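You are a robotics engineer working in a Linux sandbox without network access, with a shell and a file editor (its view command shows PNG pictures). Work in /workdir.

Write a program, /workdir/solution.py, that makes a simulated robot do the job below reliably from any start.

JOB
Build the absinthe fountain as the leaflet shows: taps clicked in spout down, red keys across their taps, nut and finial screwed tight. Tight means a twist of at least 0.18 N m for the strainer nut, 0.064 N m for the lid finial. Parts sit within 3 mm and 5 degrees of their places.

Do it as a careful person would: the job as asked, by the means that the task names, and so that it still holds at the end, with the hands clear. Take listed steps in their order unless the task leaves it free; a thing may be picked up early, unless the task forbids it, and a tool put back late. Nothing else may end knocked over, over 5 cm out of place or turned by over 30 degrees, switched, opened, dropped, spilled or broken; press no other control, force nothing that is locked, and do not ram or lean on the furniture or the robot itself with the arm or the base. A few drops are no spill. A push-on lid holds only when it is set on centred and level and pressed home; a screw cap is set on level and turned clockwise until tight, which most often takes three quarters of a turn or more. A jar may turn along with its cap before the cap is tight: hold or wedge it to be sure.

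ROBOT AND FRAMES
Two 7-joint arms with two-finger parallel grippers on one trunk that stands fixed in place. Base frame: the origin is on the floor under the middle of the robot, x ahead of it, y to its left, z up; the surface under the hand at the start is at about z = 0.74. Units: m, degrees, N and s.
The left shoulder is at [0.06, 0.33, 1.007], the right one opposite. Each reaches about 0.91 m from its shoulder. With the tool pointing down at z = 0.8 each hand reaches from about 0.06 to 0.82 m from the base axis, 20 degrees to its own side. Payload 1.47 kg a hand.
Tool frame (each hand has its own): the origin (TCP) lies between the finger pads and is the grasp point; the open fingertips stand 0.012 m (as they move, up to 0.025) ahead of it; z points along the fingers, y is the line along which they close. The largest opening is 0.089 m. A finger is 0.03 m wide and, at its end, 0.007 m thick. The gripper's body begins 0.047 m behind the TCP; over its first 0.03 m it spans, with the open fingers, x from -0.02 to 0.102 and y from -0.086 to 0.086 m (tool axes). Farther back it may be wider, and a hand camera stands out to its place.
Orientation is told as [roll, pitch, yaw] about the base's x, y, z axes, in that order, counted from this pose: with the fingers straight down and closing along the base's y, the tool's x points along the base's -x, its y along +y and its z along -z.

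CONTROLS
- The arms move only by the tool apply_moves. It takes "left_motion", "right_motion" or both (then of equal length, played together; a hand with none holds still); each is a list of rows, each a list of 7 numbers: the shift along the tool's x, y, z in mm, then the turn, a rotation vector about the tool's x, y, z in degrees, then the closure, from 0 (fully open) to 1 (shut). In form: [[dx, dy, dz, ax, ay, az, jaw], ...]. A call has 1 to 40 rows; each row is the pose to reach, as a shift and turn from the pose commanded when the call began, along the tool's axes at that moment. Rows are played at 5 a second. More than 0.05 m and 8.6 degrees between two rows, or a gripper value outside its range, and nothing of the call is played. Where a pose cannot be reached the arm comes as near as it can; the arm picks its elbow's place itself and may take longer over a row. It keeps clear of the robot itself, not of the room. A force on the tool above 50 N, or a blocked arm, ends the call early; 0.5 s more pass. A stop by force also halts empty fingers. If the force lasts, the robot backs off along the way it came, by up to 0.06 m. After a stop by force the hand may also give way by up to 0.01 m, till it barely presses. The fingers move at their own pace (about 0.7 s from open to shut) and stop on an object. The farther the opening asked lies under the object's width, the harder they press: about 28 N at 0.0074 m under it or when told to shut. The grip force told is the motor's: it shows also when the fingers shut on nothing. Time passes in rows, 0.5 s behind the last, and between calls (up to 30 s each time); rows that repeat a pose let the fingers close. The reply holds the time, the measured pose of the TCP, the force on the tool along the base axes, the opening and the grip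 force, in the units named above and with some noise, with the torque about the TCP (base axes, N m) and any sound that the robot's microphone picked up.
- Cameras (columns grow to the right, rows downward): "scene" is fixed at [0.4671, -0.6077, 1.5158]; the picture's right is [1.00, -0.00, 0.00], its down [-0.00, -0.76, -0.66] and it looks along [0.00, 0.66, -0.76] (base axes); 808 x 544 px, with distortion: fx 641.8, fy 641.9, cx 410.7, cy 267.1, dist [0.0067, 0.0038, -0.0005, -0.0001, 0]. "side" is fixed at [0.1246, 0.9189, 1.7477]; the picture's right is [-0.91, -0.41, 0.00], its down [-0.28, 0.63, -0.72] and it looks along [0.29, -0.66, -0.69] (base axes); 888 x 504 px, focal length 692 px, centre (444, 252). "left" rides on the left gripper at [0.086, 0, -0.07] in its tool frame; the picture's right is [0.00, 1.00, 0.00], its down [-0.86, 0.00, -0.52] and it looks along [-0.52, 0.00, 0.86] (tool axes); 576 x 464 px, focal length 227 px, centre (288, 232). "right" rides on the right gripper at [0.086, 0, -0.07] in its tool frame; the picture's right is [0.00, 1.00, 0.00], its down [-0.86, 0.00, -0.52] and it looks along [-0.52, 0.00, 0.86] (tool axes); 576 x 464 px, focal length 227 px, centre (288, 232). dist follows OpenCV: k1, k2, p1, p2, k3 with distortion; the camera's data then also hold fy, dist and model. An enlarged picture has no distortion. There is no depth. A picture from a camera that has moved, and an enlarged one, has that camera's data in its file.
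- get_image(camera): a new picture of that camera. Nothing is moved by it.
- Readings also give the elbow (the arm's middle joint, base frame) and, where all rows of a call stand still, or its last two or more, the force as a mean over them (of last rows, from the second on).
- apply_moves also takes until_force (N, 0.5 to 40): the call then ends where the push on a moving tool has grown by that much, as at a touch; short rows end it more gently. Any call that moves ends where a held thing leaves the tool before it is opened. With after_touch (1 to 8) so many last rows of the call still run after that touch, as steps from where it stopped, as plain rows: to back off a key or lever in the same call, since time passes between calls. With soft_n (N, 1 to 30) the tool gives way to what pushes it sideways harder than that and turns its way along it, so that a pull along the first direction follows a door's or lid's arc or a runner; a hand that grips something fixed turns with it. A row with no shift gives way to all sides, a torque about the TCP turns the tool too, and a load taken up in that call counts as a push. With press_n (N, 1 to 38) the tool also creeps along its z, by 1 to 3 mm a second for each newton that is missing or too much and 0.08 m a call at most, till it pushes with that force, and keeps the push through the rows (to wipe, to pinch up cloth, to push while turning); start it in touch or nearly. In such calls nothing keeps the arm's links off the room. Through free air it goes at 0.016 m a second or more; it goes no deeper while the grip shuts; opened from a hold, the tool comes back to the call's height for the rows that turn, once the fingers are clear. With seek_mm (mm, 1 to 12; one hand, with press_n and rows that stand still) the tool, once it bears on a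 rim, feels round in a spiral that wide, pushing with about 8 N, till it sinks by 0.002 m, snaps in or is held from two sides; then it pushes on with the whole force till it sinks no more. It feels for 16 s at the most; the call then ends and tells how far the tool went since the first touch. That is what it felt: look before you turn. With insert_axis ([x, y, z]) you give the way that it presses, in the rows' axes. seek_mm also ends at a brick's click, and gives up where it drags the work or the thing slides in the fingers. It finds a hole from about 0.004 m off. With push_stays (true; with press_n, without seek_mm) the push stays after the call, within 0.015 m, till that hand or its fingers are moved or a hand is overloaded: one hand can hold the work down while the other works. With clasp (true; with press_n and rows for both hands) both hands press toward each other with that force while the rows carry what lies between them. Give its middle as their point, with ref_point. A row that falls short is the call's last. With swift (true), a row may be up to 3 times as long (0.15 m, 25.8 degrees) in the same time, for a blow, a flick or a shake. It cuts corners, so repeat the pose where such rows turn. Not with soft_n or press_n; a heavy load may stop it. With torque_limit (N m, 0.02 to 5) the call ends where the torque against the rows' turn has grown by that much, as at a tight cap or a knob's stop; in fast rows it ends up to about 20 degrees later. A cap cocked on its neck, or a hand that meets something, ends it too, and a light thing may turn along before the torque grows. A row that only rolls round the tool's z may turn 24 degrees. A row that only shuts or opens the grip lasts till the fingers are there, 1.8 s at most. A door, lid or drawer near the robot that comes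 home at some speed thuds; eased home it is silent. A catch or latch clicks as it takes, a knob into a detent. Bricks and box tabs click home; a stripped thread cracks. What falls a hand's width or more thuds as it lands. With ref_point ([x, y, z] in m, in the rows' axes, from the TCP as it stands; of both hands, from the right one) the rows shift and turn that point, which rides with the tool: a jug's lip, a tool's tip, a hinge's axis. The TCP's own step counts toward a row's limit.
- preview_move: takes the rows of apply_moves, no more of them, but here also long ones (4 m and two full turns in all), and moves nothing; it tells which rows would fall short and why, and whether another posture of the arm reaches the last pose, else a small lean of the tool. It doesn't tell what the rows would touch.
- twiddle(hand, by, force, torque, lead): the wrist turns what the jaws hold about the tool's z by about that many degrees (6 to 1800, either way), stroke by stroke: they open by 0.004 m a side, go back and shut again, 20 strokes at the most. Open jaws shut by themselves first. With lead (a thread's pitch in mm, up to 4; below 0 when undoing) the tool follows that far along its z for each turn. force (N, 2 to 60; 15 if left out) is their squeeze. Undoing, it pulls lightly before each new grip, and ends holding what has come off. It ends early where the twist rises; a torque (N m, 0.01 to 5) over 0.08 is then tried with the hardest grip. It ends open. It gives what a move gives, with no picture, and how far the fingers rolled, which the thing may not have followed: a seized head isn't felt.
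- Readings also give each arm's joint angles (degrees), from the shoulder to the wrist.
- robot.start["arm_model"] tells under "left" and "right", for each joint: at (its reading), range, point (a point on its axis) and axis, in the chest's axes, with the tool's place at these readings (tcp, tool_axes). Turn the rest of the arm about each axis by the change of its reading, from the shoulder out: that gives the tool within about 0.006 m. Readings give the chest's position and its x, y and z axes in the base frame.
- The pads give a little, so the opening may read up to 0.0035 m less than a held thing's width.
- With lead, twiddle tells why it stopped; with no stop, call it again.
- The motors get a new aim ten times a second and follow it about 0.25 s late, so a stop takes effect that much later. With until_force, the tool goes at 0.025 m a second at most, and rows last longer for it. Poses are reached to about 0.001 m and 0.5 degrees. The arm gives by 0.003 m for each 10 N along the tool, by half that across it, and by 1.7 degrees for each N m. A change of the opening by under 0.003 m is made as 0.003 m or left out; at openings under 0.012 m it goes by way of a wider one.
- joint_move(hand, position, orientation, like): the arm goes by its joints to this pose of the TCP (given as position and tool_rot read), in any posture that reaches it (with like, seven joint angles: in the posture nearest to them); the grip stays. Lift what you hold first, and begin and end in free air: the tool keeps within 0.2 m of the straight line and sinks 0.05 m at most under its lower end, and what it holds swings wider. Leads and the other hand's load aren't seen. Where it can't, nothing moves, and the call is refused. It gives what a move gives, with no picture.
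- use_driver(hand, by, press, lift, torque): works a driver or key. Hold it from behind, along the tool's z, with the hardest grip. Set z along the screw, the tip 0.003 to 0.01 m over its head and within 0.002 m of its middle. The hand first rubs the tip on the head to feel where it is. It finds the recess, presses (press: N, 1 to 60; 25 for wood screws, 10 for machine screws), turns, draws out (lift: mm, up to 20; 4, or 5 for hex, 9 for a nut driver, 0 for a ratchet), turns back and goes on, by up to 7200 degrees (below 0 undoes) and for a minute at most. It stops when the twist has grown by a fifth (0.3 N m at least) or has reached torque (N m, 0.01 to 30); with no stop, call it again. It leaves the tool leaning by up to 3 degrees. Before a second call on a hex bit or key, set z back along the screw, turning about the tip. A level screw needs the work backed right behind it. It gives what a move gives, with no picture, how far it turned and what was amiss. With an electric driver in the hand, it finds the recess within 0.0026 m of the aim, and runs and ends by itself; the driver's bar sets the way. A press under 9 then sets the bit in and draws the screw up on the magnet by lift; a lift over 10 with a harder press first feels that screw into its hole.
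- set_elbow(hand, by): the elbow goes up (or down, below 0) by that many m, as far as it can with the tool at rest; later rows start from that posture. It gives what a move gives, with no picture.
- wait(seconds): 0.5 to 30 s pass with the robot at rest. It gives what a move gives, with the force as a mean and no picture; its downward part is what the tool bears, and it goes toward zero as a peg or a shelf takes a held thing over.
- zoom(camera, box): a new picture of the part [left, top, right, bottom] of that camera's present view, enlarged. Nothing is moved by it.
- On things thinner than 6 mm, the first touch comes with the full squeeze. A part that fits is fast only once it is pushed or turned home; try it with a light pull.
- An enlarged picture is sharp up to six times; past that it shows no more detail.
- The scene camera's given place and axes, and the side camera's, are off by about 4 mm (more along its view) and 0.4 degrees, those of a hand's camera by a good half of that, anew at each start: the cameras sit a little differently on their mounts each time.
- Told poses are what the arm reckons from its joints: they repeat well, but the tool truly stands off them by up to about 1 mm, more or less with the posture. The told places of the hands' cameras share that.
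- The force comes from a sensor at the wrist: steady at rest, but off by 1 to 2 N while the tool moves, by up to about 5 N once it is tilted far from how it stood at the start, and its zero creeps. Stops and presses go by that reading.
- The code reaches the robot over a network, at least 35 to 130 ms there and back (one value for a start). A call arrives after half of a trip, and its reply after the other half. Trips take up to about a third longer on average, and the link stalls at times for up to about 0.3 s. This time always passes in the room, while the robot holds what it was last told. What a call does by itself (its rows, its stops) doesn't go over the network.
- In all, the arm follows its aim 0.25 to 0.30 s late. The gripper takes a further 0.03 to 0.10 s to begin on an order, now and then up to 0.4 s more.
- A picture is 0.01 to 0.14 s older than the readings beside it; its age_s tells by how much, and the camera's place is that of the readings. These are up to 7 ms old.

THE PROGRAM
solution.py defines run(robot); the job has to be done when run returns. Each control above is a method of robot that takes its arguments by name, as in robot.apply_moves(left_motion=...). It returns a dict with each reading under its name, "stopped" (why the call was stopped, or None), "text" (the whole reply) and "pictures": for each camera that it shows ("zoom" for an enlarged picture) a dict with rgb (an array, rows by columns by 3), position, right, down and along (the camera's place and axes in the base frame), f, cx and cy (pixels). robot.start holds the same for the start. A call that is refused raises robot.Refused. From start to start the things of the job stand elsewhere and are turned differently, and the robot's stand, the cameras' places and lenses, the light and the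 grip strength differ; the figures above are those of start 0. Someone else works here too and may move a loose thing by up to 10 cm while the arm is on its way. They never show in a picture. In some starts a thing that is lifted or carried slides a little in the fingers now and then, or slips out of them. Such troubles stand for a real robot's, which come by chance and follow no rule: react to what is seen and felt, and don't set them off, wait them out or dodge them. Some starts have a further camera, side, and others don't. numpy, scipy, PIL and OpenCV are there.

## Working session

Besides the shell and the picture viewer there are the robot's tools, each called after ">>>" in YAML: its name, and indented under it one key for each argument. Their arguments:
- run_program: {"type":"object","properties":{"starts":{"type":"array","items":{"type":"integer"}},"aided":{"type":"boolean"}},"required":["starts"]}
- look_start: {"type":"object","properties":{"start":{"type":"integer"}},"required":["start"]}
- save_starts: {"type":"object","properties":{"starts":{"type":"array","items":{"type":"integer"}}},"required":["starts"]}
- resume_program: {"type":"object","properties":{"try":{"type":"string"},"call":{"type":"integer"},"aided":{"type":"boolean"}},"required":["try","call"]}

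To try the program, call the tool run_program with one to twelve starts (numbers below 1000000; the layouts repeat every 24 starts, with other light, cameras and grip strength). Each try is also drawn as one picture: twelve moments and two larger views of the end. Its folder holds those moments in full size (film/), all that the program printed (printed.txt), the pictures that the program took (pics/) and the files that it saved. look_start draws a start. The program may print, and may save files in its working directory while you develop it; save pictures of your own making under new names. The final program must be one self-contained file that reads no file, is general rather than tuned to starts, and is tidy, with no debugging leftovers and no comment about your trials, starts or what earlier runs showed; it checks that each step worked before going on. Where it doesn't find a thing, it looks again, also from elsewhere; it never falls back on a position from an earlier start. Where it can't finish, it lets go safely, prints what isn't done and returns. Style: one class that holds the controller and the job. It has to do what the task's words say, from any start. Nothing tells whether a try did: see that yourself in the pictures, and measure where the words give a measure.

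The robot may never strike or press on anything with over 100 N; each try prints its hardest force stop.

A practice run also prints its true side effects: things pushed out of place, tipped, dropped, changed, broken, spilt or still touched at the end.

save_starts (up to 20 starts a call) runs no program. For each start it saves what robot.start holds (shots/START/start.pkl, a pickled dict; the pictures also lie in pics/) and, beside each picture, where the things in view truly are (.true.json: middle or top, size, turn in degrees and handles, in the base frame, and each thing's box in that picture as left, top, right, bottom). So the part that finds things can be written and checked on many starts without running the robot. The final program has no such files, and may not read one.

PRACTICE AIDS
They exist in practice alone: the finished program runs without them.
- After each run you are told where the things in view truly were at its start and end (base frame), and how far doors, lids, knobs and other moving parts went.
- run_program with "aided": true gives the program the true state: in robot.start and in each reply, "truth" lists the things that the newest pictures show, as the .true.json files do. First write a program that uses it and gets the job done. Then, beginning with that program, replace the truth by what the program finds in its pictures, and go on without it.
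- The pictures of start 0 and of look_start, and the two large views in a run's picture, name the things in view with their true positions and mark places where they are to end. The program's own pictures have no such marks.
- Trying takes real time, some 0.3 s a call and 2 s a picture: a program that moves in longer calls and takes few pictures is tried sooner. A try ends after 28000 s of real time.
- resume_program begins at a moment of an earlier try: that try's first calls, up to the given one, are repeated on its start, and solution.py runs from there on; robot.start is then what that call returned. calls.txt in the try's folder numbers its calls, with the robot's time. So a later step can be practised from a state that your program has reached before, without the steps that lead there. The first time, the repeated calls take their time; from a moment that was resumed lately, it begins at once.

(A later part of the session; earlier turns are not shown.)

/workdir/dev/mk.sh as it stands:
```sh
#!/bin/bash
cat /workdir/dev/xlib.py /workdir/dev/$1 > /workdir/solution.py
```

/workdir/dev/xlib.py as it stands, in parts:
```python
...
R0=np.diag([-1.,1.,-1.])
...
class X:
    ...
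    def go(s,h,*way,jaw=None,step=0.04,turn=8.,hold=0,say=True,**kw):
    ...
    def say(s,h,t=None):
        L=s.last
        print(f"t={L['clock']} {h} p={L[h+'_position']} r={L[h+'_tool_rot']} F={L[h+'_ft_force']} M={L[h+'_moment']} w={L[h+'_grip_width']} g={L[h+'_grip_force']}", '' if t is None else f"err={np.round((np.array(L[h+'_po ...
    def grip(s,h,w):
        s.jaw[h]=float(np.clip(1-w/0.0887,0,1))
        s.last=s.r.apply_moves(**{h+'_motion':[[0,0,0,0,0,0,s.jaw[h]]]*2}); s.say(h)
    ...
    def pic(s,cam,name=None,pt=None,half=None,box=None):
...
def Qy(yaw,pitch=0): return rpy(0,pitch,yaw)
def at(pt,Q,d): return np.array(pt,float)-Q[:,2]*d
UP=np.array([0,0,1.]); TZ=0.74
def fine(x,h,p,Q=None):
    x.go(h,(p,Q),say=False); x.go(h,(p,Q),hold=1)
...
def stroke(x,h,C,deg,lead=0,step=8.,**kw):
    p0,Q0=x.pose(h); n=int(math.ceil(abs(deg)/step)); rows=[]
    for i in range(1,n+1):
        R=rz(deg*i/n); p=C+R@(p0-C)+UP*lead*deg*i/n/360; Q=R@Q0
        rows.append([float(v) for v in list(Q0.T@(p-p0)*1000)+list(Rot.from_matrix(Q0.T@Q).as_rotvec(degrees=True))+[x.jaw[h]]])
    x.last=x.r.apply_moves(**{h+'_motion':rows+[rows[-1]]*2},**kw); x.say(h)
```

View /workdir/tmp/a.png

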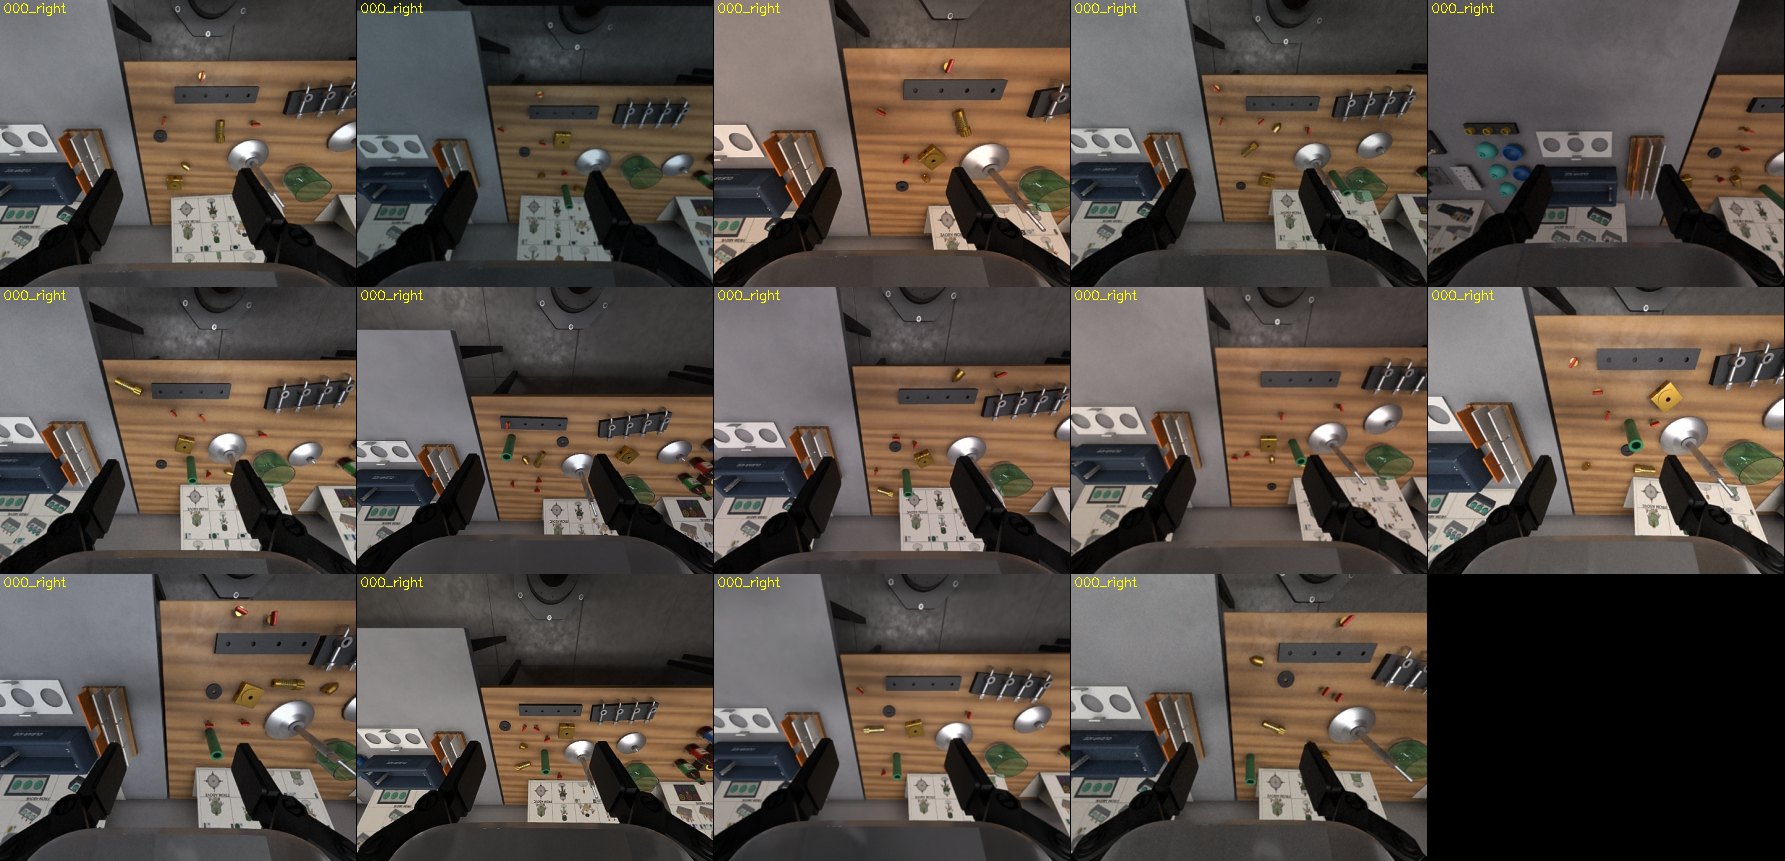

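```bash
cd /workdir; cat > dev/kin.py <<'E'
import numpy as np
HANDS = ("left", "right")
SIDE = {"left": 1.0, "right": -1.0}
UPPER_ARM = np.array([0.0525, 0.0, 0.293])
FOREARM = np.array([-0.0775, 0.0, 0.3425])
WRIST = np.array([-0.076, 0.0, 0.2468])
JOINT_LOW = np.array([-175.0, -116, -175, -3, -175, -95, -175])
JOINT_HIGH = np.array([175.0, 118, 175, 181, 175, 178, 175])


def rot(axis, degrees):
    """Rotation matrices about the x (0), y (1) or z (2) axis."""
    a = np.radians(degrees)
    m = np.zeros(np.shape(a) + (3, 3))
    i, j = (axis + 1) % 3, (axis + 2) % 3
    m[..., axis, axis] = 1
    m[..., i, i] = m[..., j, j] = np.cos(a)
    m[..., j, i] = np.sin(a)
    m[..., i, j] = -np.sin(a)
    return m


def wrap(degrees):
    return (degrees + 180.0) % 360.0 - 180.0


def pose(position=(0, 0, 0), rotation=np.eye(3)):
    position, rotation = np.asarray(position, float), np.asarray(rotation, float)
    m = np.zeros(np.broadcast_shapes(position.shape[:-1], rotation.shape[:-2]) + (4, 4))
    m[..., :3, :3], m[..., :3, 3], m[..., 3, 3] = rotation, position, 1
    return m


def mirror(hand):
    return np.array([-SIDE[hand], 1] * 3 + [-SIDE[hand]])


def forward(hand, shoulder, joints):
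    """Tool pose, elbow and wrist of an arm."""
    q = np.asarray(joints, float) * mirror(hand)
    r = rot(2, q[..., 0]) @ rot(1, q[..., 1]) @ rot(2, q[..., 2])
    elbow = shoulder + r @ UPPER_ARM
    r = r @ rot(1, q[..., 3])
    wrist = elbow + r @ FOREARM
    r = r @ rot(2, q[..., 4]) @ rot(1, q[..., 5])
    return pose(wrist + r @ WRIST, r @ rot(2, q[..., 6] + 180)), elbow, wrist


def inverse(hand, shoulder, tools, step=5.0):
    """Postures that reach the tool poses, sampled over the last joint: (index of the pose, joints, elbow)."""
    q7 = np.arange(-170.0, 170.1, step)
    d = np.einsum("nji,nj->ni", tools[:, :3, :3], tools[:, :3, 3] - shoulder)
    d6 = np.einsum("kij,nj->nki", rot(2, q7 + 180), d) - WRIST
    a, b = np.linalg.norm(UPPER_ARM), np.linalg.norm(FOREARM)
    bend = ((d6 ** 2).sum(-1) - a * a - b * b) / (2 * a * b)
    n, k = np.nonzero(np.abs(bend) < 1)
    d6 = d6[n, k]
    q4 = np.degrees(np.arccos(bend[n, k]) + np.arctan2(*UPPER_ARM[::2]) - np.arctan2(*FOREARM[::2]))
    d4 = rot(1, -q4) @ UPPER_ARM + FOREARM
    ratio = d4[:, 2] / np.hypot(d6[:, 0], d6[:, 2])
    keep = np.tile(np.nonzero(np.abs(ratio) < 1)[0], 2)
    sign = np.repeat([1.0, -1.0], len(keep) // 2)
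    n, q7, q4, d4, d6 = n[keep], q7[k[keep]], q4[keep], d4[keep], d6[keep]
    q6 = wrap(np.degrees(sign * np.arccos(ratio[keep]) - np.arctan2(d6[:, 0], d6[:, 2])))
    d5 = np.einsum("nij,nj->ni", rot(1, q6), d6)
    q5 = wrap(180 - np.degrees(np.arctan2(d5[:, 1], d5[:, 0])))
    r = tools[n, :3, :3] @ rot(2, -q7 - 180) @ rot(1, -q6) @ rot(2, -q5) @ rot(1, -q4)
    q1 = np.degrees(np.arctan2(r[:, 1, 2], r[:, 0, 2]))
    q2 = np.degrees(np.arccos(np.clip(r[:, 2, 2], -1, 1)))
    q3 = np.degrees(np.arctan2(r[:, 2, 1], -r[:, 2, 0]))
    back = np.abs(q3) > 90
    q = np.stack([wrap(q1 + 180 * back), np.where(back, -q2, q2), wrap(q3 + 180 * back), q4, q5, q6, q7], 1)
    return n, q * mirror(hand), shoulder + r @ UPPER_ARM
E
python - <<'E'
import sys; sys.path.insert(0,'/workdir/dev')
from kin import *
import time
np.set_printoptions(precision=3,suppress=True,linewidth=150)
S=np.array([0.06,-0.33,1.007])
T,e,w=forward('right',S,[81.59,-30.2,-47.69,119.77,-22.07,82.17,-138.8]); print(T,e)
n,q,e=inverse('right',S,T[None]); print(q[::2]); print(abs(forward('right',S,q)[0]-T).max())
S=np.array([0.06,0.33,1.007])
T,e,w=forward('left',S,[38.82,-17.96,-15.24,124.22,-4.85,73.23,-154.32]); print(T,e)
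t=time.time(); n,q,e=inverse('left',S,np.repeat(T[None],1000,0)); print(time.time()-t,len(n),abs(forward('left',S,q)[0]-T).max())
E
```

```text
[[-1.    -0.     0.001  0.421]
 [-0.     1.     0.    -0.193]
 [-0.001  0.    -1.     1.056]
 [ 0.     0.     0.     1.   ]] [ 0.081 -0.451  1.278]
[[-159.226 -110.722   -2.133  120.5    168.311 -170.095 -170.   ]
 [-159.195 -110.784   -0.156  120.785  179.138 -170.06  -160.   ]
 [-159.159 -110.739    1.83   120.578 -170.033 -170.086 -150.   ]
 [-159.174 -110.589    3.711  119.885 -159.225 -170.178 -140.   ]
 [-159.3   -110.348    5.369  118.729 -148.449 -170.359 -130.   ]
 [-159.619 -110.039    6.673  117.149 -137.688 -170.677 -120.   ]
 [-160.273 -109.696    7.442  115.193 -126.864 -171.242 -110.   ]
 [-161.609 -109.376    7.306  112.92  -115.735 -172.356 -100.   ]
 [-165.115 -109.202    4.827  110.398 -103.235 -175.329  -90.   ]
 [-135.063  -96.      35.18   100.658  -94.644 -144.891  -55.   ]
 [-117.275  -77.247   55.059   97.936 -110.232 -121.497  -45.   ]
 [-108.937  -61.989   67.175   95.389 -121.5   -107.237  -35.   ]
 [-104.45   -48.812   77.629   93.098 -132.143  -97.163  -25.   ]
 [-102.97   -37.374   88.331   91.14  -142.605  -90.058  -15.   ]
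 [  74.9     27.399  -78.848   89.588 -153.031  -85.207   -5.   ]
 [  66.285   18.903  -60.357   88.5   -163.47   -82.159    5.   ]
 [  43.27    12.875  -27.873   87.923 -173.931  -80.644   15.   ]
 [   3.964   12.33    20.767   87.88   175.597  -80.534   25.   ]
 [ -22.283   17.731   56.444   88.373  165.133  -81.82    35.   ]
 [ -32.482   25.945   76.433   89.382  154.691  -84.61    45.   ]
 [ -35.361   35.699   89.837   90.865  144.265  -89.15    55.   ]
 [ 145.626  -46.889  -79.269   92.762  133.814  -95.856   65.   ]
 [ 149.619  -59.766  -68.885   95.005  123.217 -105.395   75.   ]
 [ 157.21   -74.67   -57.211   97.517  112.112 -118.865   85.   ]
 [ 172.032  -92.315  -40.059  100.216   98.39  -139.426   95.   ]
 [-154.972 -109.232   -6.181  111.281  107.838 -173.873  135.   ]
 [-157.349 -109.477   -7.49   113.726  119.594 -171.877  145.   ]
 [-158.384 -109.814   -7.249  115.898  130.57  -171.01   155.   ]
 [-158.901 -110.15    -6.27   117.732  141.357 -170.548  165.   ]
 [ -17.612  -22.085   31.859  120.5     11.689   78.687 -170.   ]
 [  17.658  -18.246    2.675  120.785    0.862   77.382 -160.   ]
 [  54.454  -21.092  -28.086  120.578   -9.967   78.326 -150.   ]
 [  79.305  -29.026  -46.281  119.885  -20.775   81.607 -140.   ]
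 [  95.627  -39.907  -54.515  118.729  -31.551   87.529 -130.   ]
 [ 108.505  -53.069  -56.703  117.149  -42.312   96.63  -120.   ]
 [ 121.111  -68.417  -54.034  115.193  -53.136  109.688 -110.   ]
 [ 136.339  -85.468  -45.609  112.92   -64.265  127.666 -100.   ]
 [ 158.87  -101.911  -27.779  110.398  -76.765  152.025  -90.   ]
 [-144.658 -101.549   25.352  100.658  -85.356 -155.103  -55.   ]
 [-151.867 -103.736   17.63    97.936  -69.768 -161.726  -45.   ]
 [-154.024 -103.797   14.624   95.389  -58.5   -163.29   -35.   ]
 [-155.348 -103.615   12.13    93.098  -47.857 -164.016  -25.   ]
 [-156.357 -103.39     9.66    91.14   -37.395 -164.411  -15.   ]
 [-157.22  -103.186    7.091   89.588  -26.969 -164.638   -5.   ]
 [-158.009 -103.034    4.405   88.5    -16.53  -164.765    5.   ]
 [-158.762 -102.952    1.631   87.923   -6.069 -164.823   15.   ]
 [-159.503 -102.945   -1.178   87.88     4.403 -164.827   25.   ]
 [-160.253 -103.016   -3.961   88.373   14.867 -164.778   35.   ]
 [-161.034 -103.158   -6.664   89.382   25.309 -164.664   45.   ]
 [-161.882 -103.355   -9.253   90.865   35.735 -164.456   55.   ]
 [-162.861 -103.58   -11.733   92.762   46.186 -164.095   65.   ]
 [-164.115 -103.776  -14.207   95.005   56.783 -163.44    75.   ]
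 [-166.065 -103.783  -17.06    97.517   67.888 -162.082   85.   ]
 [-171.154 -102.573  -22.707  100.216   81.61  -157.604   95.   ]
 [-108.26   -96.653   35.361  111.281   72.162  142.808  135.   ]
 [ -89.019  -79.542   49.276  113.726   60.406  120.919  145.   ]
 [ -75.064  -62.944   55.504  115.898   49.43   104.736  155.   ]
 [ -62.667  -48.328   56.514  117.732   38.643   93.127  165.   ]]
1.501891059435545e-15
[[-1.     0.    -0.     0.423]
 [ 0.     1.     0.     0.188]
 [ 0.     0.    -1.     1.029]
 [ 0.     0.     0.     1.   ]] [0.036 0.367 1.301]
0.1544041633605957 110000 1.6118833698341994e-15
```

```bash
cd /workdir; sed -i 's#cat /workdir/dev/xlib.py#cat /workdir/dev/kin.py /workdir/dev/xlib.py#' dev/mk.sh; cat >> dev/xlib.py <<'E'
def jm(x,h,p,Q):
    S=np.array([0.06,0.33*SIDE[h],1.007]); n,q,e=inverse(h,S,pose(p,Q)[None],2.)
    ok=((q>JOINT_LOW+5)&(q<JOINT_HIGH-5)).all(1); q,e=q[ok],e[ok]
    c=-e[:,2]*300+np.abs(q[:,4])*0.3+np.maximum(0,np.abs(q[:,6])-130); like=q[np.argmin(c)]
    t0=x.last['clock']; print('from',x.last[h+'_joint angles'])
    x.last=x.r.joint_move(hand=h,position=[float(v) for v in p],orientation=[float(v) for v in Rot.from_matrix(Q@R0).as_euler('xyz',degrees=True)],like=[float(v) for v in like])
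    print('like',like.round(0),'got',x.last[h+'_joint angles'],round(x.last['clock']-t0,1)); x.say(h,p)
E
cat > dev/e20.py <<'E'
def run(robot):
    x=X(robot); F=np.array([0.608,0.039,0.74]); x.jaw={'left':0.66,'right':1}
    Q=Qy(-146,20); off=at(UP*(0.068-0.008),Q,0.012)
    x.go('right',([0.45,-0.25,1.1],Q))
    jm(x,'right',F+off+UP*0.28,Q)
    fine(x,'right',F+off+UP*0.2,Q); print(x.last['right_joint angles'])
    x.pic('right','n1',F+UP*0.2,0.04)
    x.go('right',(F+off+UP*0.175,Q),step=0.002,until_force=4); print('tip',x.pose('right')[0]-off-F)
    x.pic('scene','s1',F+UP*0.2,0.08)
E
dev/mk.sh e20.py
```

```text
(no output)
```

>>> resume_program:
  try: "023_start0"
  call: 194

```text
start 0: the program crashed; ended at 279 s after 2 calls; force stops 0; side effects: af nut is still touched; picture: runs/025_start0/film.png
truly, at the start (base frame, m): stem sleeve middle [0.747, 0.102, 0.79], turned -127.0 degrees; tap hub middle [0.734, -0.205, 0.755], turned 86.0 degrees; tap key middle [0.484, -0.231, 0.756], turned -24.0 degrees; tap key middle [0.375, -0.135, 0.756], turned 171.0 degrees; tap key middle [0.716, 0.025, 0.756], turned 16.0 degrees; tap key middle [0.496, 0.023, 0.756], turned -84.0 degrees; bowl seal middle [0.542, -0.246, 0.744], turned -179.0 degrees; fountain bowl middle [0.7, 0.233, 0.782], turned -132.0 degrees; fountain lid middle [0.547, 0.33, 0.765], turned 90.0 degrees; drip tap middle [0.418, 0.281, 0.761], turned -84.0 degrees; drip tap middle [0.424, 0.229, 0.761], turned -84.0 degrees; drip tap middle [0.429, 0.177, 0.761], turned -84.0 degrees; drip tap middle [0.434, 0.126, 0.761], turned -84.0 degrees; strainer nut middle [0.523, -0.067, 0.752], turned -173.0 degrees; lid finial middle [0.653, -0.169, 0.751],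 turned 165.0 degrees; tap holder middle [0.432, 0.204, 0.748], turned -84.0 degrees
truly, at the end (base frame, m): stem sleeve middle [0.607, 0.038, 0.83], turned -127.0 degrees; tap hub middle [0.608, 0.039, 0.895], turned 93.0 degrees; tap key middle [0.598, -0.185, 0.747], turned -157.0 degrees; tap key middle [0.375, -0.135, 0.756], turned 171.0 degrees; tap key middle [0.716, 0.025, 0.756], turned 16.0 degrees; tap key middle [0.496, 0.023, 0.756], turned -84.0 degrees; fountain bowl middle [0.608, 0.04, 0.961], turned -133.0 degrees; fountain lid middle [0.547, 0.33, 0.765], turned 90.0 degrees; drip tap middle [0.418, 0.281, 0.761], turned -84.0 degrees; drip tap middle [0.424, 0.229, 0.761], turned -84.0 degrees; drip tap middle [0.429, 0.177, 0.761], turned -84.0 degrees; drip tap middle [0.549, 0.035, 0.889], turned -87.0 degrees; strainer nut middle [0.453, -0.248, 1.063], turned -130.0 degrees; lid finial middle [0.653, -0.169, 0.751], turned 166.0 degrees; carrying post middle [0.42, 0.485, 0.825], turned 90.0 degrees; tap holder middle [0.432, 0.204, 0.748], turned -84.0 degrees
t=278.5 right p=[0.4495, -0.2506, 1.0997] r=[0.0, 20.0, -146.0] F=[0.1, 0.1, -0.7] M=[0.0, 0.03, 0.0] w=0.0255 g=27.4 err=[-0.5 -0.6 -0.3]  
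from [-66.1, 37.7, 113.2, 98.4, 140.9, -77.5, -166.3]
Traceback (most recent call last):
  File "solution.py", line 162, in run
    jm(x,'right',F+off+UP*0.28,Q)
    ~~^^^^^^^^^^^^^^^^^^^^^^^^^^^
  File "solution.py", line 156, in jm
    x.last=x.r.joint_move(hand=h,position=[float(v) for v in p],orientation=[float(v) for v in Rot.from_matrix(Q@R0).as_euler('xyz',degrees=True)],like=[float(v) for v in like])
           ~~~~~~~~~~~~~~^^^^^^^^^^^^^^^^^^^^^^^^^^^^^^^^^^^^^^^^^^^^^^^^^^^^^^^^^^^^^^^^^^^^^^^^^^^^^^^^^^^^^^^^^^^^^^^^^^^^^^^^^^^^^^^^^^^^^^^^^^^^^^^^^^^^^^^^^^^^^^^^^^^^^^^^
Refused: it found no way there; nothing moved
```

```bash
cd /workdir; cat >> dev/xlib.py <<'E'
def hop(x,h,like,K=1):
    S=np.array([0.06,0.33*SIDE[h],1.007]); q0=np.array(x.last[h+'_joint angles'])
    for k in range(1,K+1):
        q=q0+(like-q0)*k/K; T=forward(h,S,q)[0]; t0=x.last['clock']
        try: x.last=x.r.joint_move(hand=h,position=[float(v) for v in T[:3,3]],orientation=[float(v) for v in Rot.from_matrix(T[:3,:3]@R0).as_euler('xyz',degrees=True)],like=[float(v) for v in q])
        except x.r.Refused as e: print('refused',k,T[:3,3],e); continue
        print('like',q.round(0),'got',x.last[h+'_joint angles'],round(x.last['clock']-t0,1),np.round(T[:3,3],3),np.round((x.pose(h)[0]-T[:3,3])*1000,1),x.last['stopped'])
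def best(h,p,Q):
    S=np.array([0.06,0.33*SIDE[h],1.007]); n,q,e=inverse(h,S,pose(p,Q)[None],2.)
    ok=((q>JOINT_LOW+5)&(q<JOINT_HIGH-5)).all(1); q,e=q[ok],e[ok]
    c=-e[:,2]*300+np.abs(q[:,4])*0.3+np.maximum(0,np.abs(q[:,6])-130); return q[np.argmin(c)]
E
cat > dev/e20.py <<'E'
def run(robot):
    x=X(robot); F=np.array([0.608,0.039,0.74]); x.jaw={'left':0.66,'right':1}
    Q=Qy(-146,20); off=at(UP*(0.068-0.008),Q,0.012)
    x.go('right',([0.42,-0.3,1.1],Q))
    hop(x,'right',best('right',[0.42,-0.3,1.15],Q),4)
    hop(x,'right',best('right',F+off+UP*0.28,Q),1); print(x.last['text'])
    fine(x,'right',F+off+UP*0.2,Q); print(x.last['right_joint angles'])
    x.pic('right','n1',F+UP*0.2,0.04)
    x.go('right',(F+off+UP*0.175,Q),step=0.002,until_force=4); print('tip',x.pose('right')[0]-off-F)
    x.pic('scene','s1',F+UP*0.2,0.08)
E
dev/mk.sh e20.py
```

```text
(no output)
```

>>> resume_program:
  try: "023_start0"
  call: 194

```text
start 0: the program ran to its end; ended at 286 s after 12 calls; force stops 0; side effects: af bowl is still touched; af nut is still touched; picture: runs/026_start0/film.png
truly, at the start (base frame, m): stem sleeve middle [0.747, 0.102, 0.79], turned -127.0 degrees; tap hub middle [0.734, -0.205, 0.755], turned 86.0 degrees; tap key middle [0.484, -0.231, 0.756], turned -24.0 degrees; tap key middle [0.375, -0.135, 0.756], turned 171.0 degrees; tap key middle [0.716, 0.025, 0.756], turned 16.0 degrees; tap key middle [0.496, 0.023, 0.756], turned -84.0 degrees; bowl seal middle [0.542, -0.246, 0.744], turned -179.0 degrees; fountain bowl middle [0.7, 0.233, 0.782], turned -132.0 degrees; fountain lid middle [0.547, 0.33, 0.765], turned 90.0 degrees; drip tap middle [0.418, 0.281, 0.761], turned -84.0 degrees; drip tap middle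 [0.424, 0.229, 0.761], turned -84.0 degrees; drip tap middle [0.429, 0.177, 0.761], turned -84.0 degrees; drip tap middle [0.434, 0.126, 0.761], turned -84.0 degrees; strainer nut middle [0.523, -0.067, 0.752], turned -173.0 degrees; lid finial middle [0.653, -0.169, 0.751], turned 165.0 degrees; tap holder middle [0.432, 0.204, 0.748], turned -84.0 degrees
truly, at the end (base frame, m): stem sleeve middle [0.607, 0.039, 0.83], turned -127.0 degrees; tap hub middle [0.608, 0.039, 0.895], turned 93.0 degrees; tap key middle [0.598, -0.185, 0.747], turned -157.0 degrees; tap key middle [0.375, -0.135, 0.756], turned 171.0 degrees; tap key middle [0.716, 0.025, 0.756], turned 16.0 degrees; tap key middle [0.496, 0.023, 0.756], turned -84.0 degrees; bowl seal middle [0.608, 0.039, 0.914], turned -179.0 degrees; fountain bowl middle [0.607, 0.042, 0.962], turned -133.0 degrees; fountain lid middle [0.547, 0.33, 0.765], turned 90.0 degrees; drip tap middle [0.418, 0.281, 0.761], turned -84.0 degrees; drip tap middle [0.424, 0.229, 0.761], turned -84.0 degrees; drip tap middle [0.429, 0.177, 0.761], turned -84.0 degrees; drip tap middle [0.549, 0.036, 0.889], turned -87.0 degrees; strainer nut middle [0.614, -0.027, 0.989], turned -131.0 degrees; lid finial middle [0.653, -0.169, 0.751], turned 166.0 degrees; fountain foot middle [0.608, 0.039, 0.837], turned -85.0 degrees
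t=279.0 right p=[0.4191, -0.2999, 1.1] r=[-0.2, 19.9, -146.2] F=[0.0, 0.3, -0.5] M=[-0.03, 0.02, -0.01] w=0.0261 g=27.4 err=[-0.9  0.1  0. ]  
like [ -55.   23.   88.  110.  106.  -41. -134.] got [-55.7, 23.0, 88.9, 110.4, 105.5, -41.1, -133.2] 1.6 [ 0.623 -0.261  1.054] [-0.  -0.2 -0.3] None
refused 2 [ 0.67523661 -0.15811888  1.12964092] it found no way there; nothing moved
refused 3 [ 0.57516938 -0.14094136  1.1712187 ] it found no way there; nothing moved
refused 4 [ 0.42 -0.3   1.15] it found no way there; nothing moved
refused 1 [0.60459743 0.03670494 1.09127631] it found no way there; nothing moved
clock: 280.6
left_position: [0.4483, 0.2987, 1.1004]
left_tool_rot: [0.0, -0.3, 0.0]
left_ft_force: [0.0, -0.4, -0.2]
left_moment: [0.05, 0.03, 0.0]
left_grip_width: 0.0299
left_grip_force: 0.0
left_joint angles: [79.6, -36.4, -52.8, 110.8, -28.4, 92.7, -148.6]
left_elbow: [0.0741, 0.483, 1.2619]
right_position: [0.6225, -0.2611, 1.0533]
right_tool_rot: [26.5, 43.9, -144.1]
right_ft_force: [-0.1, 0.1, -0.5]
right_moment: [0.01, -0.01, -0.02]
right_grip_width: 0.0261
right_grip_force: 27.8
right_joint angles: [-55.7, 23.0, 88.9, 110.4, 105.5, -41.1, -133.2]
right_elbow: [0.1678, -0.396, 1.276]
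chest position: [-0.0002, -0.0001, 1.0069]
chest axes: [[1.0, 0.0001, 0.0001], [-0.0001, 1.0, 0.0], [-0.0001, 0.0, 1.0]]
t=284.3 right p=[0.6074, -0.028, 1.0266] r=[4.7, 24.8, -147.1] F=[0.2, -10.7, 13.5] M=[0.16, 0.01, -0.02] w=0.0261 g=28.4 err=[  2.8 -64.7  15.3]  
[19.9, 61.2, 73.2, 25.8, 107.5, -85.7, -167.2]
t=285.6 right p=[0.6071, -0.0297, 1.0265] r=[4.6, 24.5, -146.9] F=[0.6, -3.9, 4.9] M=[0.04, -0.02, -0.07] w=0.0261 g=28.4 err=[  2.4 -64.7  39.2] stopped in row 3 (right hand): the force on the tool changed by as muc 
tip [ 0.00250257 -0.06640494  0.21522369]
```

```bash
cd /workdir; cat runs/026_start0/printed.txt | cut -c1-220 | head -12
```

```text
t=279.0 right p=[0.4191, -0.2999, 1.1] r=[-0.2, 19.9, -146.2] F=[0.0, 0.3, -0.5] M=[-0.03, 0.02, -0.01] w=0.0261 g=27.4 err=[-0.9  0.1  0. ]  
like [ -55.   23.   88.  110.  106.  -41. -134.] got [-55.7, 23.0, 88.9, 110.4, 105.5, -41.1, -133.2] 1.6 [ 0.623 -0.261  1.054] [-0.  -0.2 -0.3] None
refused 2 [ 0.67523661 -0.15811888  1.12964092] it found no way there; nothing moved
refused 3 [ 0.57516938 -0.14094136  1.1712187 ] it found no way there; nothing moved
refused 4 [ 0.42 -0.3   1.15] it found no way there; nothing moved
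refused 1 [0.60459743 0.03670494 1.09127631] it found no way there; nothing moved
clock: 280.6
left_position: [0.4483, 0.2987, 1.1004]
left_tool_rot: [0.0, -0.3, 0.0]
left_ft_force: [0.0, -0.4, -0.2]
left_moment: [0.05, 0.03, 0.0]
left_grip_width: 0.0299
```

```bash
cd /workdir; cat > dev/e21.py <<'E'
def run(robot):
    x=X(robot); F=np.array([0.608,0.039,0.74]); x.jaw={'left':0.66,'right':1}
    Q=Qy(-146,20); off=at(UP*(0.068-0.008),Q,0.012)
    x.go('right',([0.42,-0.3,1.1],Q))
    hop(x,'right',best('right',[0.42,-0.3,1.15],Q),10)
    hop(x,'right',best('right',F+off+UP*0.28,Q),1)
    hop(x,'left',best('left',[0.45,0.3,1.1],Qy(170)),1)
    hop(x,'left',best('left',[0.45,0.3,1.1],Qy(-60)),1)
    hop(x,'left',best('left',[0.45,0.3,1.1],Qy(10)),1)
    hop(x,'left',best('left',[0.55,0.3,0.9],Qy(150,70)),1)
    hop(x,'left',best('left',[0.3,0.45,1.1],Qy(90,0)),1)
E
dev/mk.sh e21.py
```

```text
(no output)
```

>>> resume_program:
  try: "023_start0"
  call: 194

```text
start 0: the program ran to its end; ended at 314 s after 17 calls; force stops 0; side effects: af nut is still touched; picture: runs/027_start0/film.png
truly, at the start (base frame, m): stem sleeve middle [0.747, 0.102, 0.79], turned -127.0 degrees; tap hub middle [0.734, -0.205, 0.755], turned 86.0 degrees; tap key middle [0.484, -0.231, 0.756], turned -24.0 degrees; tap key middle [0.375, -0.135, 0.756], turned 171.0 degrees; tap key middle [0.716, 0.025, 0.756], turned 16.0 degrees; tap key middle [0.496, 0.023, 0.756], turned -84.0 degrees; bowl seal middle [0.542, -0.246, 0.744], turned -179.0 degrees; fountain bowl middle [0.7, 0.233, 0.782], turned -132.0 degrees; fountain lid middle [0.547, 0.33, 0.765], turned 90.0 degrees; drip tap middle [0.418, 0.281, 0.761], turned -84.0 degrees; drip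 tap middle [0.424, 0.229, 0.761], turned -84.0 degrees; drip tap middle [0.429, 0.177, 0.761], turned -84.0 degrees; drip tap middle [0.434, 0.126, 0.761], turned -84.0 degrees; strainer nut middle [0.523, -0.067, 0.752], turned -173.0 degrees; lid finial middle [0.653, -0.169, 0.751], turned 165.0 degrees; tap holder middle [0.432, 0.204, 0.748], turned -84.0 degrees
truly, at the end (base frame, m): stem sleeve middle [0.607, 0.038, 0.83], turned -127.0 degrees; tap hub middle [0.608, 0.039, 0.895], turned 93.0 degrees; tap key middle [0.598, -0.185, 0.747], turned -157.0 degrees; tap key middle [0.375, -0.135, 0.756], turned 171.0 degrees; tap key middle [0.716, 0.025, 0.756], turned 16.0 degrees; tap key middle [0.496, 0.023, 0.756], turned -84.0 degrees; fountain bowl middle [0.608, 0.04, 0.961], turned -133.0 degrees; fountain lid middle [0.547, 0.33, 0.765], turned 90.0 degrees; drip tap middle [0.418, 0.281, 0.761], turned -84.0 degrees; drip tap middle [0.424, 0.229, 0.761], turned -84.0 degrees; drip tap middle [0.429, 0.177, 0.761], turned -84.0 degrees; drip tap middle [0.549, 0.035, 0.889], turned -87.0 degrees; strainer nut middle [0.609, 0.04, 1.054], turned -128.0 degrees; lid finial middle [0.653, -0.169, 0.751], turned 166.0 degrees; carrying post middle [0.42, 0.485, 0.825], turned 90.0 degrees; fountain foot middle [0.608, 0.039, 0.837], turned -85.0 degrees
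t=279.0 right p=[0.4191, -0.2999, 1.1] r=[-0.2, 19.9, -146.2] F=[0.0, 0.3, -0.5] M=[-0.03, 0.02, -0.01] w=0.0261 g=27.4 err=[-0.9  0.1  0. ]  
like [ -70.   34.  109.  107.  128.  -64. -155.] got [-70.6, 33.9, 108.6, 107.0, 128.3, -63.3, -155.8] 1.2 [ 0.512 -0.287  1.058] [-0.2 -0.5  0. ] None
like [ -60.   26.   95.  109.  113.  -48. -141.] got [-60.2, 24.9, 94.1, 108.9, 114.9, -47.3, -141.6] 1.1 [ 0.591 -0.273  1.047] [ 0.2  0.2 -0.1] None
like [ -50.   19.   81.  111.   99.  -33. -127.] got [-50.5, 19.1, 81.8, 111.2, 98.3, -33.7, -126.2] 1.2 [ 0.648 -0.245  1.065] [ 0.2 -0.1 -0.7] None
like [ -40.   11.   68.  113.   85.  -18. -113.] got [-45.7, 14.6, 75.2, 112.4, 84.0, -21.6, -114.5] 1.1 [ 0.677 -0.202  1.098] [ 0.5 -0.9 -0.2] None
like [-31.   3.  54. 115.  71.  -3. -99.] got [-28.8, 2.8, 52.4, 114.8, 70.5, -2.9, -97.7] 1.5 [ 0.675 -0.158  1.13 ] [-0.1 -0.1 -0.1] None
like [-21.  -5.  41. 116.  57.  13. -85.] got [-23.1, -5.1, 42.7, 116.4, 57.3, 13.1, -84.6] 1.2 [ 0.647 -0.129  1.153] [-0.2  0.3  0.2] None
like [-11. -13.  27. 118.  43.  28. -70.] got [-12.6, -12.9, 28.4, 118.2, 43.4, 28.4, -70.6] 1.1 [ 0.602 -0.129  1.167] [-0.  -0.3 -0. ] None
like [ -1. -21.  13. 120.  29.  43. -56.] got [0.2, -20.7, 12.5, 120.4, 28.3, 42.7, -55.6] 1.2 [ 0.546 -0.161  1.173] [-0.3  0.4 -0. ] None
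like [  9. -28.  -0. 122.  15.  58. -42.] got [9.3, -28.6, -0.6, 122.3, 14.7, 58.2, -41.8] 1.1 [ 0.485 -0.221  1.169] [-0.6 -0.  -0. ] None
like [ 19. -36. -14. 124.   1.  74. -28.] got [18.1, -36.5, -13.5, 124.2, 1.3, 73.3, -28.2] 1.2 [ 0.42 -0.3   1.15] [0.2 0.1 0.5] None
like [34. 20.  0. 77. -0. 63.  0.] got [31.9, 20.3, 2.7, 77.1, -1.1, 62.5, 0.8] 2.0 [0.605 0.037 1.091] [0.  0.7 0. ] None
like [  3. -17.   1. 112.   0.  84.  -6.] got [3.3, -16.4, 0.9, 111.9, 0.1, 84.6, -5.8] 3.6 [0.45 0.3  1.1 ] [ 0.4 -0.1 -0. ] None
like [  3. -17.   1. 112.   0.  84. 124.] got [-1.2, -16.6, 4.7, 112.1, 1.4, 84.5, 123.2] 3.4 [0.45 0.3  1.1 ] [ 0.2 -0.1  0.2] None
like [  68.  -28.  -48.  111.  -21.   89. -146.] got [65.5, -27.5, -46.5, 111.4, -19.7, 88.2, -147.0] 6.1 [0.45 0.3  1.1 ] [-0.  -0.1  0.3] None
like [-24.  26.   3. 148. -53. -65.   4.] got [-22.8, 26.7, 1.5, 147.7, -53.2, -66.2, 4.3] 4.3 [0.55 0.3  0.9 ] [-0.3 -0.2 -0.5] None
like [ -25.  -40.   -1.  129.   -0.   91. -116.] got [-22.5, -40.3, -2.5, 129.5, -1.6, 90.8, -114.4] 4.0 [0.3  0.45 1.1 ] [-0.1 -0.5 -0.4] None
```

```bash
cd /workdir; tail -1 runs/027_start0/calls.txt; cat > dev/e22.py <<'E'
def run(robot):
    x=X(robot); F=np.array([0.6072,0.039,0.74]); x.jaw={'left':0.66,'right':1}
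    Q=Qy(-146,20); off=at(UP*(0.068-0.008),Q,0.012)
    fine(x,'right',F+off+UP*0.2,Q)
    x.pic('right','n1',F+UP*0.2,0.04)
    x.go('right',(F+off+UP*0.175,Q),step=0.002,until_force=4); print('tip',x.pose('right')[0]-off-F)
    x.pic('scene','s1',F+UP*0.2,0.08)
    C=x.pose('right')[0]-off
    stroke(x,'right',C,40)
    for i in range(12):
        p,Q=x.pose('right'); 
        stroke(x,'right',C,-80,lead=0.00125,torque_limit=0.2,press_n=3,insert_axis=[float(v) for v in Q.T@-UP]); print('   z',round(x.pose('right')[0][2]-off[2]-F[2],4),x.last.get('right_mean force'))
        if x.last['stopped']: break
        x.grip('right',0.036); stroke(x,'right',C,80); x.grip('right',0)
    x.pic('scene','s2',F+UP*0.2,0.08)
E
sed -i 's/x.last=x.r.apply_moves(\*\*{h+._motion.:rows+\[rows\[-1\]\]\*2},\*\*kw); x.say(h)/x.last=x.r.apply_moves(**{h+"_motion":rows+[rows[-1]]*2},**kw); (x.say(h) if kw else 0)/' dev/xlib.py; sed -i 's/x.jaw\[h\]\]\]\*2}); s.say(h)/XX/' dev/xlib.py; dev/mk.sh e22.py
```

```text
211 314.3 s joint_move
```

>>> resume_program:
  try: "027_start0"
  call: 211

```text
start 0: the program ran to its end; ended at 432 s after 57 calls; force stops 0; side effects: af nut is still touched; af bowl is still touched; picture: runs/028_start0/film.png
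truly, at the start (base frame, m): stem sleeve middle [0.747, 0.102, 0.79], turned -127.0 degrees; tap hub middle [0.734, -0.205, 0.755], turned 86.0 degrees; tap key middle [0.484, -0.231, 0.756], turned -24.0 degrees; tap key middle [0.375, -0.135, 0.756], turned 171.0 degrees; tap key middle [0.716, 0.025, 0.756], turned 16.0 degrees; tap key middle [0.496, 0.023, 0.756], turned -84.0 degrees; bowl seal middle [0.542, -0.246, 0.744], turned -179.0 degrees; fountain bowl middle [0.7, 0.233, 0.782], turned -132.0 degrees; fountain lid middle [0.547, 0.33, 0.765], turned 90.0 degrees; drip tap middle [0.418, 0.281, 0.761], turned -84.0 degrees; drip tap middle [0.424, 0.229, 0.761], turned -84.0 degrees; drip tap middle [0.429, 0.177, 0.761], turned -84.0 degrees; drip tap middle [0.434, 0.126, 0.761], turned -84.0 degrees; strainer nut middle [0.523, -0.067, 0.752], turned -173.0 degrees; lid finial middle [0.653, -0.169, 0.751], turned 165.0 degrees; tap holder middle [0.432, 0.204, 0.748], turned -84.0 degrees
truly, at the end (base frame, m): stem sleeve middle [0.608, 0.038, 0.83], turned -126.0 degrees; tap hub middle [0.608, 0.039, 0.895], turned 100.0 degrees; tap key middle [0.598, -0.185, 0.747], turned -157.0 degrees; tap key middle [0.375, -0.135, 0.756], turned 171.0 degrees; tap key middle [0.716, 0.025, 0.756], turned 16.0 degrees; tap key middle [0.496, 0.023, 0.756], turned -84.0 degrees; fountain bowl middle [0.608, 0.038, 0.961], turned 26.0 degrees; fountain lid middle [0.547, 0.33, 0.765], turned 90.0 degrees; drip tap middle [0.418, 0.281, 0.761], turned -84.0 degrees; drip tap middle [0.424, 0.229, 0.761], turned -84.0 degrees; drip tap middle [0.429, 0.177, 0.761], turned -84.0 degrees; drip tap middle [0.55, 0.028, 0.889], turned -80.0 degrees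; strainer nut middle [0.608, 0.039, 0.961], turned -8.0 degrees; lid finial middle [0.653, -0.169, 0.751], turned 166.0 degrees; fountain foot middle [0.608, 0.039, 0.837], turned -85.0 degrees; carrying post middle [0.42, 0.485, 0.825], turned 90.0 degrees
 0.0346, 0.9874] r=[-0.3, 19.7, -105.9] F=[-2.6, -0.2, 0.4] M=[0.01, 0.04, 0.01] w=0.0255 g=28.5   
t=377.8 right p=[0.6037, 0.0389, 0.9866] r=[-0.3, 19.7, 174.2] F=[-3.7, -0.2, 3.1] M=[-0.06, 0.07, 0.02] w=0.0255 g=27.9   
   z 0.1753 [-3.51, -0.24, 2.83]
t=379.9 right p=[0.6037, 0.0389, 0.9866] r=[-0.3, 19.7, 174.1] F=[-0.2, 0.1, -0.1] M=[0.0, -0.04, 0.0] w=0.036 g=0.0   
t=384.2 right p=[0.6069, 0.0337, 0.9846] r=[-0.2, 19.7, -105.6] F=[-3.2, -0.7, 0.4] M=[0.02, 0.02, 0.01] w=0.0255 g=27.6   
t=387.3 right p=[0.603, 0.0393, 0.9842] r=[-0.1, 19.7, 174.3] F=[-3.1, -1.6, 2.4] M=[-0.03, 0.01, 0.01] w=0.0255 g=28.0   
   z 0.1729 [-3.0, -1.57, 2.75]
t=389.0 right p=[0.6029, 0.0393, 0.9843] r=[-0.1, 19.7, 174.3] F=[0.0, -0.1, 0.0] M=[0.02, 0.0, 0.0] w=0.036 g=0.1   
t=393.5 right p=[0.607, 0.0339, 0.9822] r=[-0.3, 19.8, -105.7] F=[-3.3, -0.4, 0.6] M=[0.03, 0.0, 0.0] w=0.0252 g=27.9   
t=396.7 right p=[0.6032, 0.0391, 0.9817] r=[-0.4, 19.9, 174.0] F=[-2.5, 1.4, 2.9] M=[-0.08, 0.05, 0.03] w=0.0252 g=28.2   
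   z 0.1704 [-2.5, 1.36, 3.14]
t=398.4 right p=[0.6031, 0.0391, 0.9816] r=[-0.3, 19.9, 174.0] F=[-0.2, 0.3, -0.2] M=[-0.02, -0.03, -0.01] w=0.036 g=0.1   
t=402.9 right p=[0.6066, 0.0332, 0.9794] r=[-0.2, 19.8, -105.6] F=[-2.6, -0.2, 0.1] M=[-0.01, 0.0, -0.01] w=0.0255 g=27.7   
t=406.0 right p=[0.6027, 0.0393, 0.979] r=[-0.1, 19.7, 174.5] F=[-6.0, -1.9, 3.2] M=[-0.04, -0.02, 0.01] w=0.0255 g=27.5   
   z 0.1677 [-5.98, -2.05, 3.19]
t=407.6 right p=[0.6027, 0.0389, 0.9795] r=[-0.1, 19.8, 174.4] F=[0.3, -0.8, 1.4] M=[-0.03, 0.0, 0.0] w=0.0357 g=0.1   
t=412.1 right p=[0.6068, 0.0343, 0.9762] r=[-0.2, 19.8, -105.5] F=[-2.8, 0.6, 0.4] M=[0.0, -0.01, -0.01] w=0.0249 g=28.0   
t=415.2 right p=[0.6038, 0.0392, 0.9759] r=[-0.2, 19.8, 174.2] F=[-5.5, 0.5, 3.0] M=[-0.05, 0.03, 0.01] w=0.0249 g=27.3   
   z 0.1646 [-5.45, 0.44, 2.99]
t=416.9 right p=[0.6048, 0.0385, 0.9789] r=[-0.3, 19.9, 174.0] F=[0.3, 0.4, 3.4] M=[-0.03, 0.01, -0.02] w=0.0351 g=0.0   
t=421.4 right p=[0.6073, 0.0353, 0.9752] r=[-0.2, 19.9, -105.9] F=[-3.7, -0.5, 2.5] M=[-0.04, 0.01, -0.02] w=0.0252 g=27.7   
t=424.8 right p=[0.6048, 0.0391, 0.9747] r=[-0.2, 19.9, 174.2] F=[-3.2, 1.6, 3.1] M=[-0.05, 0.01, 0.03] w=0.0252 g=27.2   
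   z 0.1634 [-3.01, 1.35, 3.09]
t=426.9 right p=[0.606, 0.0385, 0.9784] r=[-0.3, 20.0, 174.1] F=[0.5, 0.4, 3.9] M=[-0.02, 0.03, 0.01] w=0.0348 g=0.0   
t=431.4 right p=[0.6076, 0.036, 0.9749] r=[-0.4, 19.9, -105.9] F=[-2.0, -0.4, 2.7] M=[-0.04, 0.03, 0.0] w=0.0252 g=28.3
```

```bash
cd /workdir; cat runs/028_start0/printed.txt | grep -v "g=0\.[0-9]" | cut -c1-200 | head -24
```

```text
t=316.7 right p=[0.6039, 0.0365, 1.0108] r=[0.0, 20.1, -146.1] F=[-0.1, 0.0, -0.6] M=[0.01, 0.0, 0.0] w=0.0255 g=28.1 err=[ 0.1 -0.2 -0.5]  
t=318.8 right p=[0.6048, 0.0363, 1.0019] r=[-0.3, 19.7, -145.7] F=[0.2, -0.3, 0.6] M=[0.05, -0.03, -0.02] w=0.0255 g=27.7 err=[ 1.  -0.4 15.6] stopped in row 7 (right hand): the force on the tool chan
tip [ 0.00100257 -0.00040494  0.19062369]
t=324.2 right p=[0.6028, 0.0394, 1.0014] r=[0.1, 19.5, 174.7] F=[-0.4, -3.5, 2.8] M=[0.05, -0.02, 0.01] w=0.0261 g=27.5   
   z 0.1901 [-0.36, -3.91, 2.9]
t=330.6 right p=[0.6069, 0.0344, 1.0001] r=[0.1, 19.4, -105.8] F=[0.4, 0.1, 0.0] M=[-0.03, 0.02, -0.03] w=0.0255 g=27.7   
t=333.7 right p=[0.6036, 0.039, 0.9996] r=[0.0, 19.5, 174.3] F=[-0.1, 0.1, 3.1] M=[-0.03, 0.07, 0.02] w=0.0255 g=28.1   
   z 0.1883 [0.0, -0.13, 3.07]
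t=339.2 right p=[0.6068, 0.0342, 0.9979] r=[-0.1, 19.3, -105.8] F=[1.0, 0.0, -0.3] M=[0.02, -0.02, -0.02] w=0.0255 g=28.3   
t=342.3 right p=[0.6034, 0.039, 0.9975] r=[-0.1, 19.3, 174.3] F=[-1.1, -2.6, 2.8] M=[0.01, 0.02, 0.02] w=0.0255 g=27.8   
   z 0.1862 [-0.96, -2.65, 2.88]
t=347.9 right p=[0.6068, 0.0342, 0.9954] r=[-0.1, 19.2, -105.9] F=[-1.0, 0.0, 0.0] M=[0.0, 0.01, 0.02] w=0.0252 g=27.8   
t=350.9 right p=[0.6031, 0.0391, 0.995] r=[-0.1, 19.3, 174.0] F=[-0.5, -0.1, 2.8] M=[-0.03, 0.08, 0.03] w=0.0252 g=28.0   
   z 0.1837 [-0.29, -0.22, 2.88]
t=356.5 right p=[0.6067, 0.0341, 0.993] r=[-0.4, 19.5, -105.9] F=[-1.7, 0.0, 0.0] M=[0.01, 0.02, 0.01] w=0.0255 g=28.5   
t=359.6 right p=[0.6033, 0.039, 0.9923] r=[-0.3, 19.6, 174.1] F=[-3.7, -0.4, 2.9] M=[-0.03, 0.05, 0.02] w=0.0255 g=27.7   
   z 0.181 [-3.56, -0.52, 2.93]
t=365.5 right p=[0.6068, 0.0341, 0.9897] r=[-0.4, 19.6, -105.9] F=[-2.8, -0.3, 0.3] M=[0.05, 0.01, 0.0] w=0.0252 g=27.9   
t=368.6 right p=[0.6035, 0.0392, 0.9896] r=[-0.3, 19.6, 174.1] F=[-5.1, -1.6, 3.5] M=[-0.06, 0.05, -0.01] w=0.0252 g=27.5   
   z 0.1783 [-4.61, -1.76, 3.0]
t=374.8 right p=[0.6071, 0.0346, 0.9874] r=[-0.3, 19.7, -105.9] F=[-2.6, -0.2, 0.4] M=[0.01, 0.04, 0.01] w=0.0255 g=28.5   
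t=377.8 right p=[0.6037, 0.0389, 0.9866] r=[-0.3, 19.7, 174.2] F=[-3.7, -0.2, 3.1] M=[-0.06, 0.07, 0.02] w=0.0255 g=27.9   
   z 0.1753 [-3.51, -0.24, 2.83]
t=384.2 right p=[0.6069, 0.0337, 0.9846] r=[-0.2, 19.7, -105.6] F=[-3.2, -0.7, 0.4] M=[0.02, 0.02, 0.01] w=0.0255 g=27.6   
```

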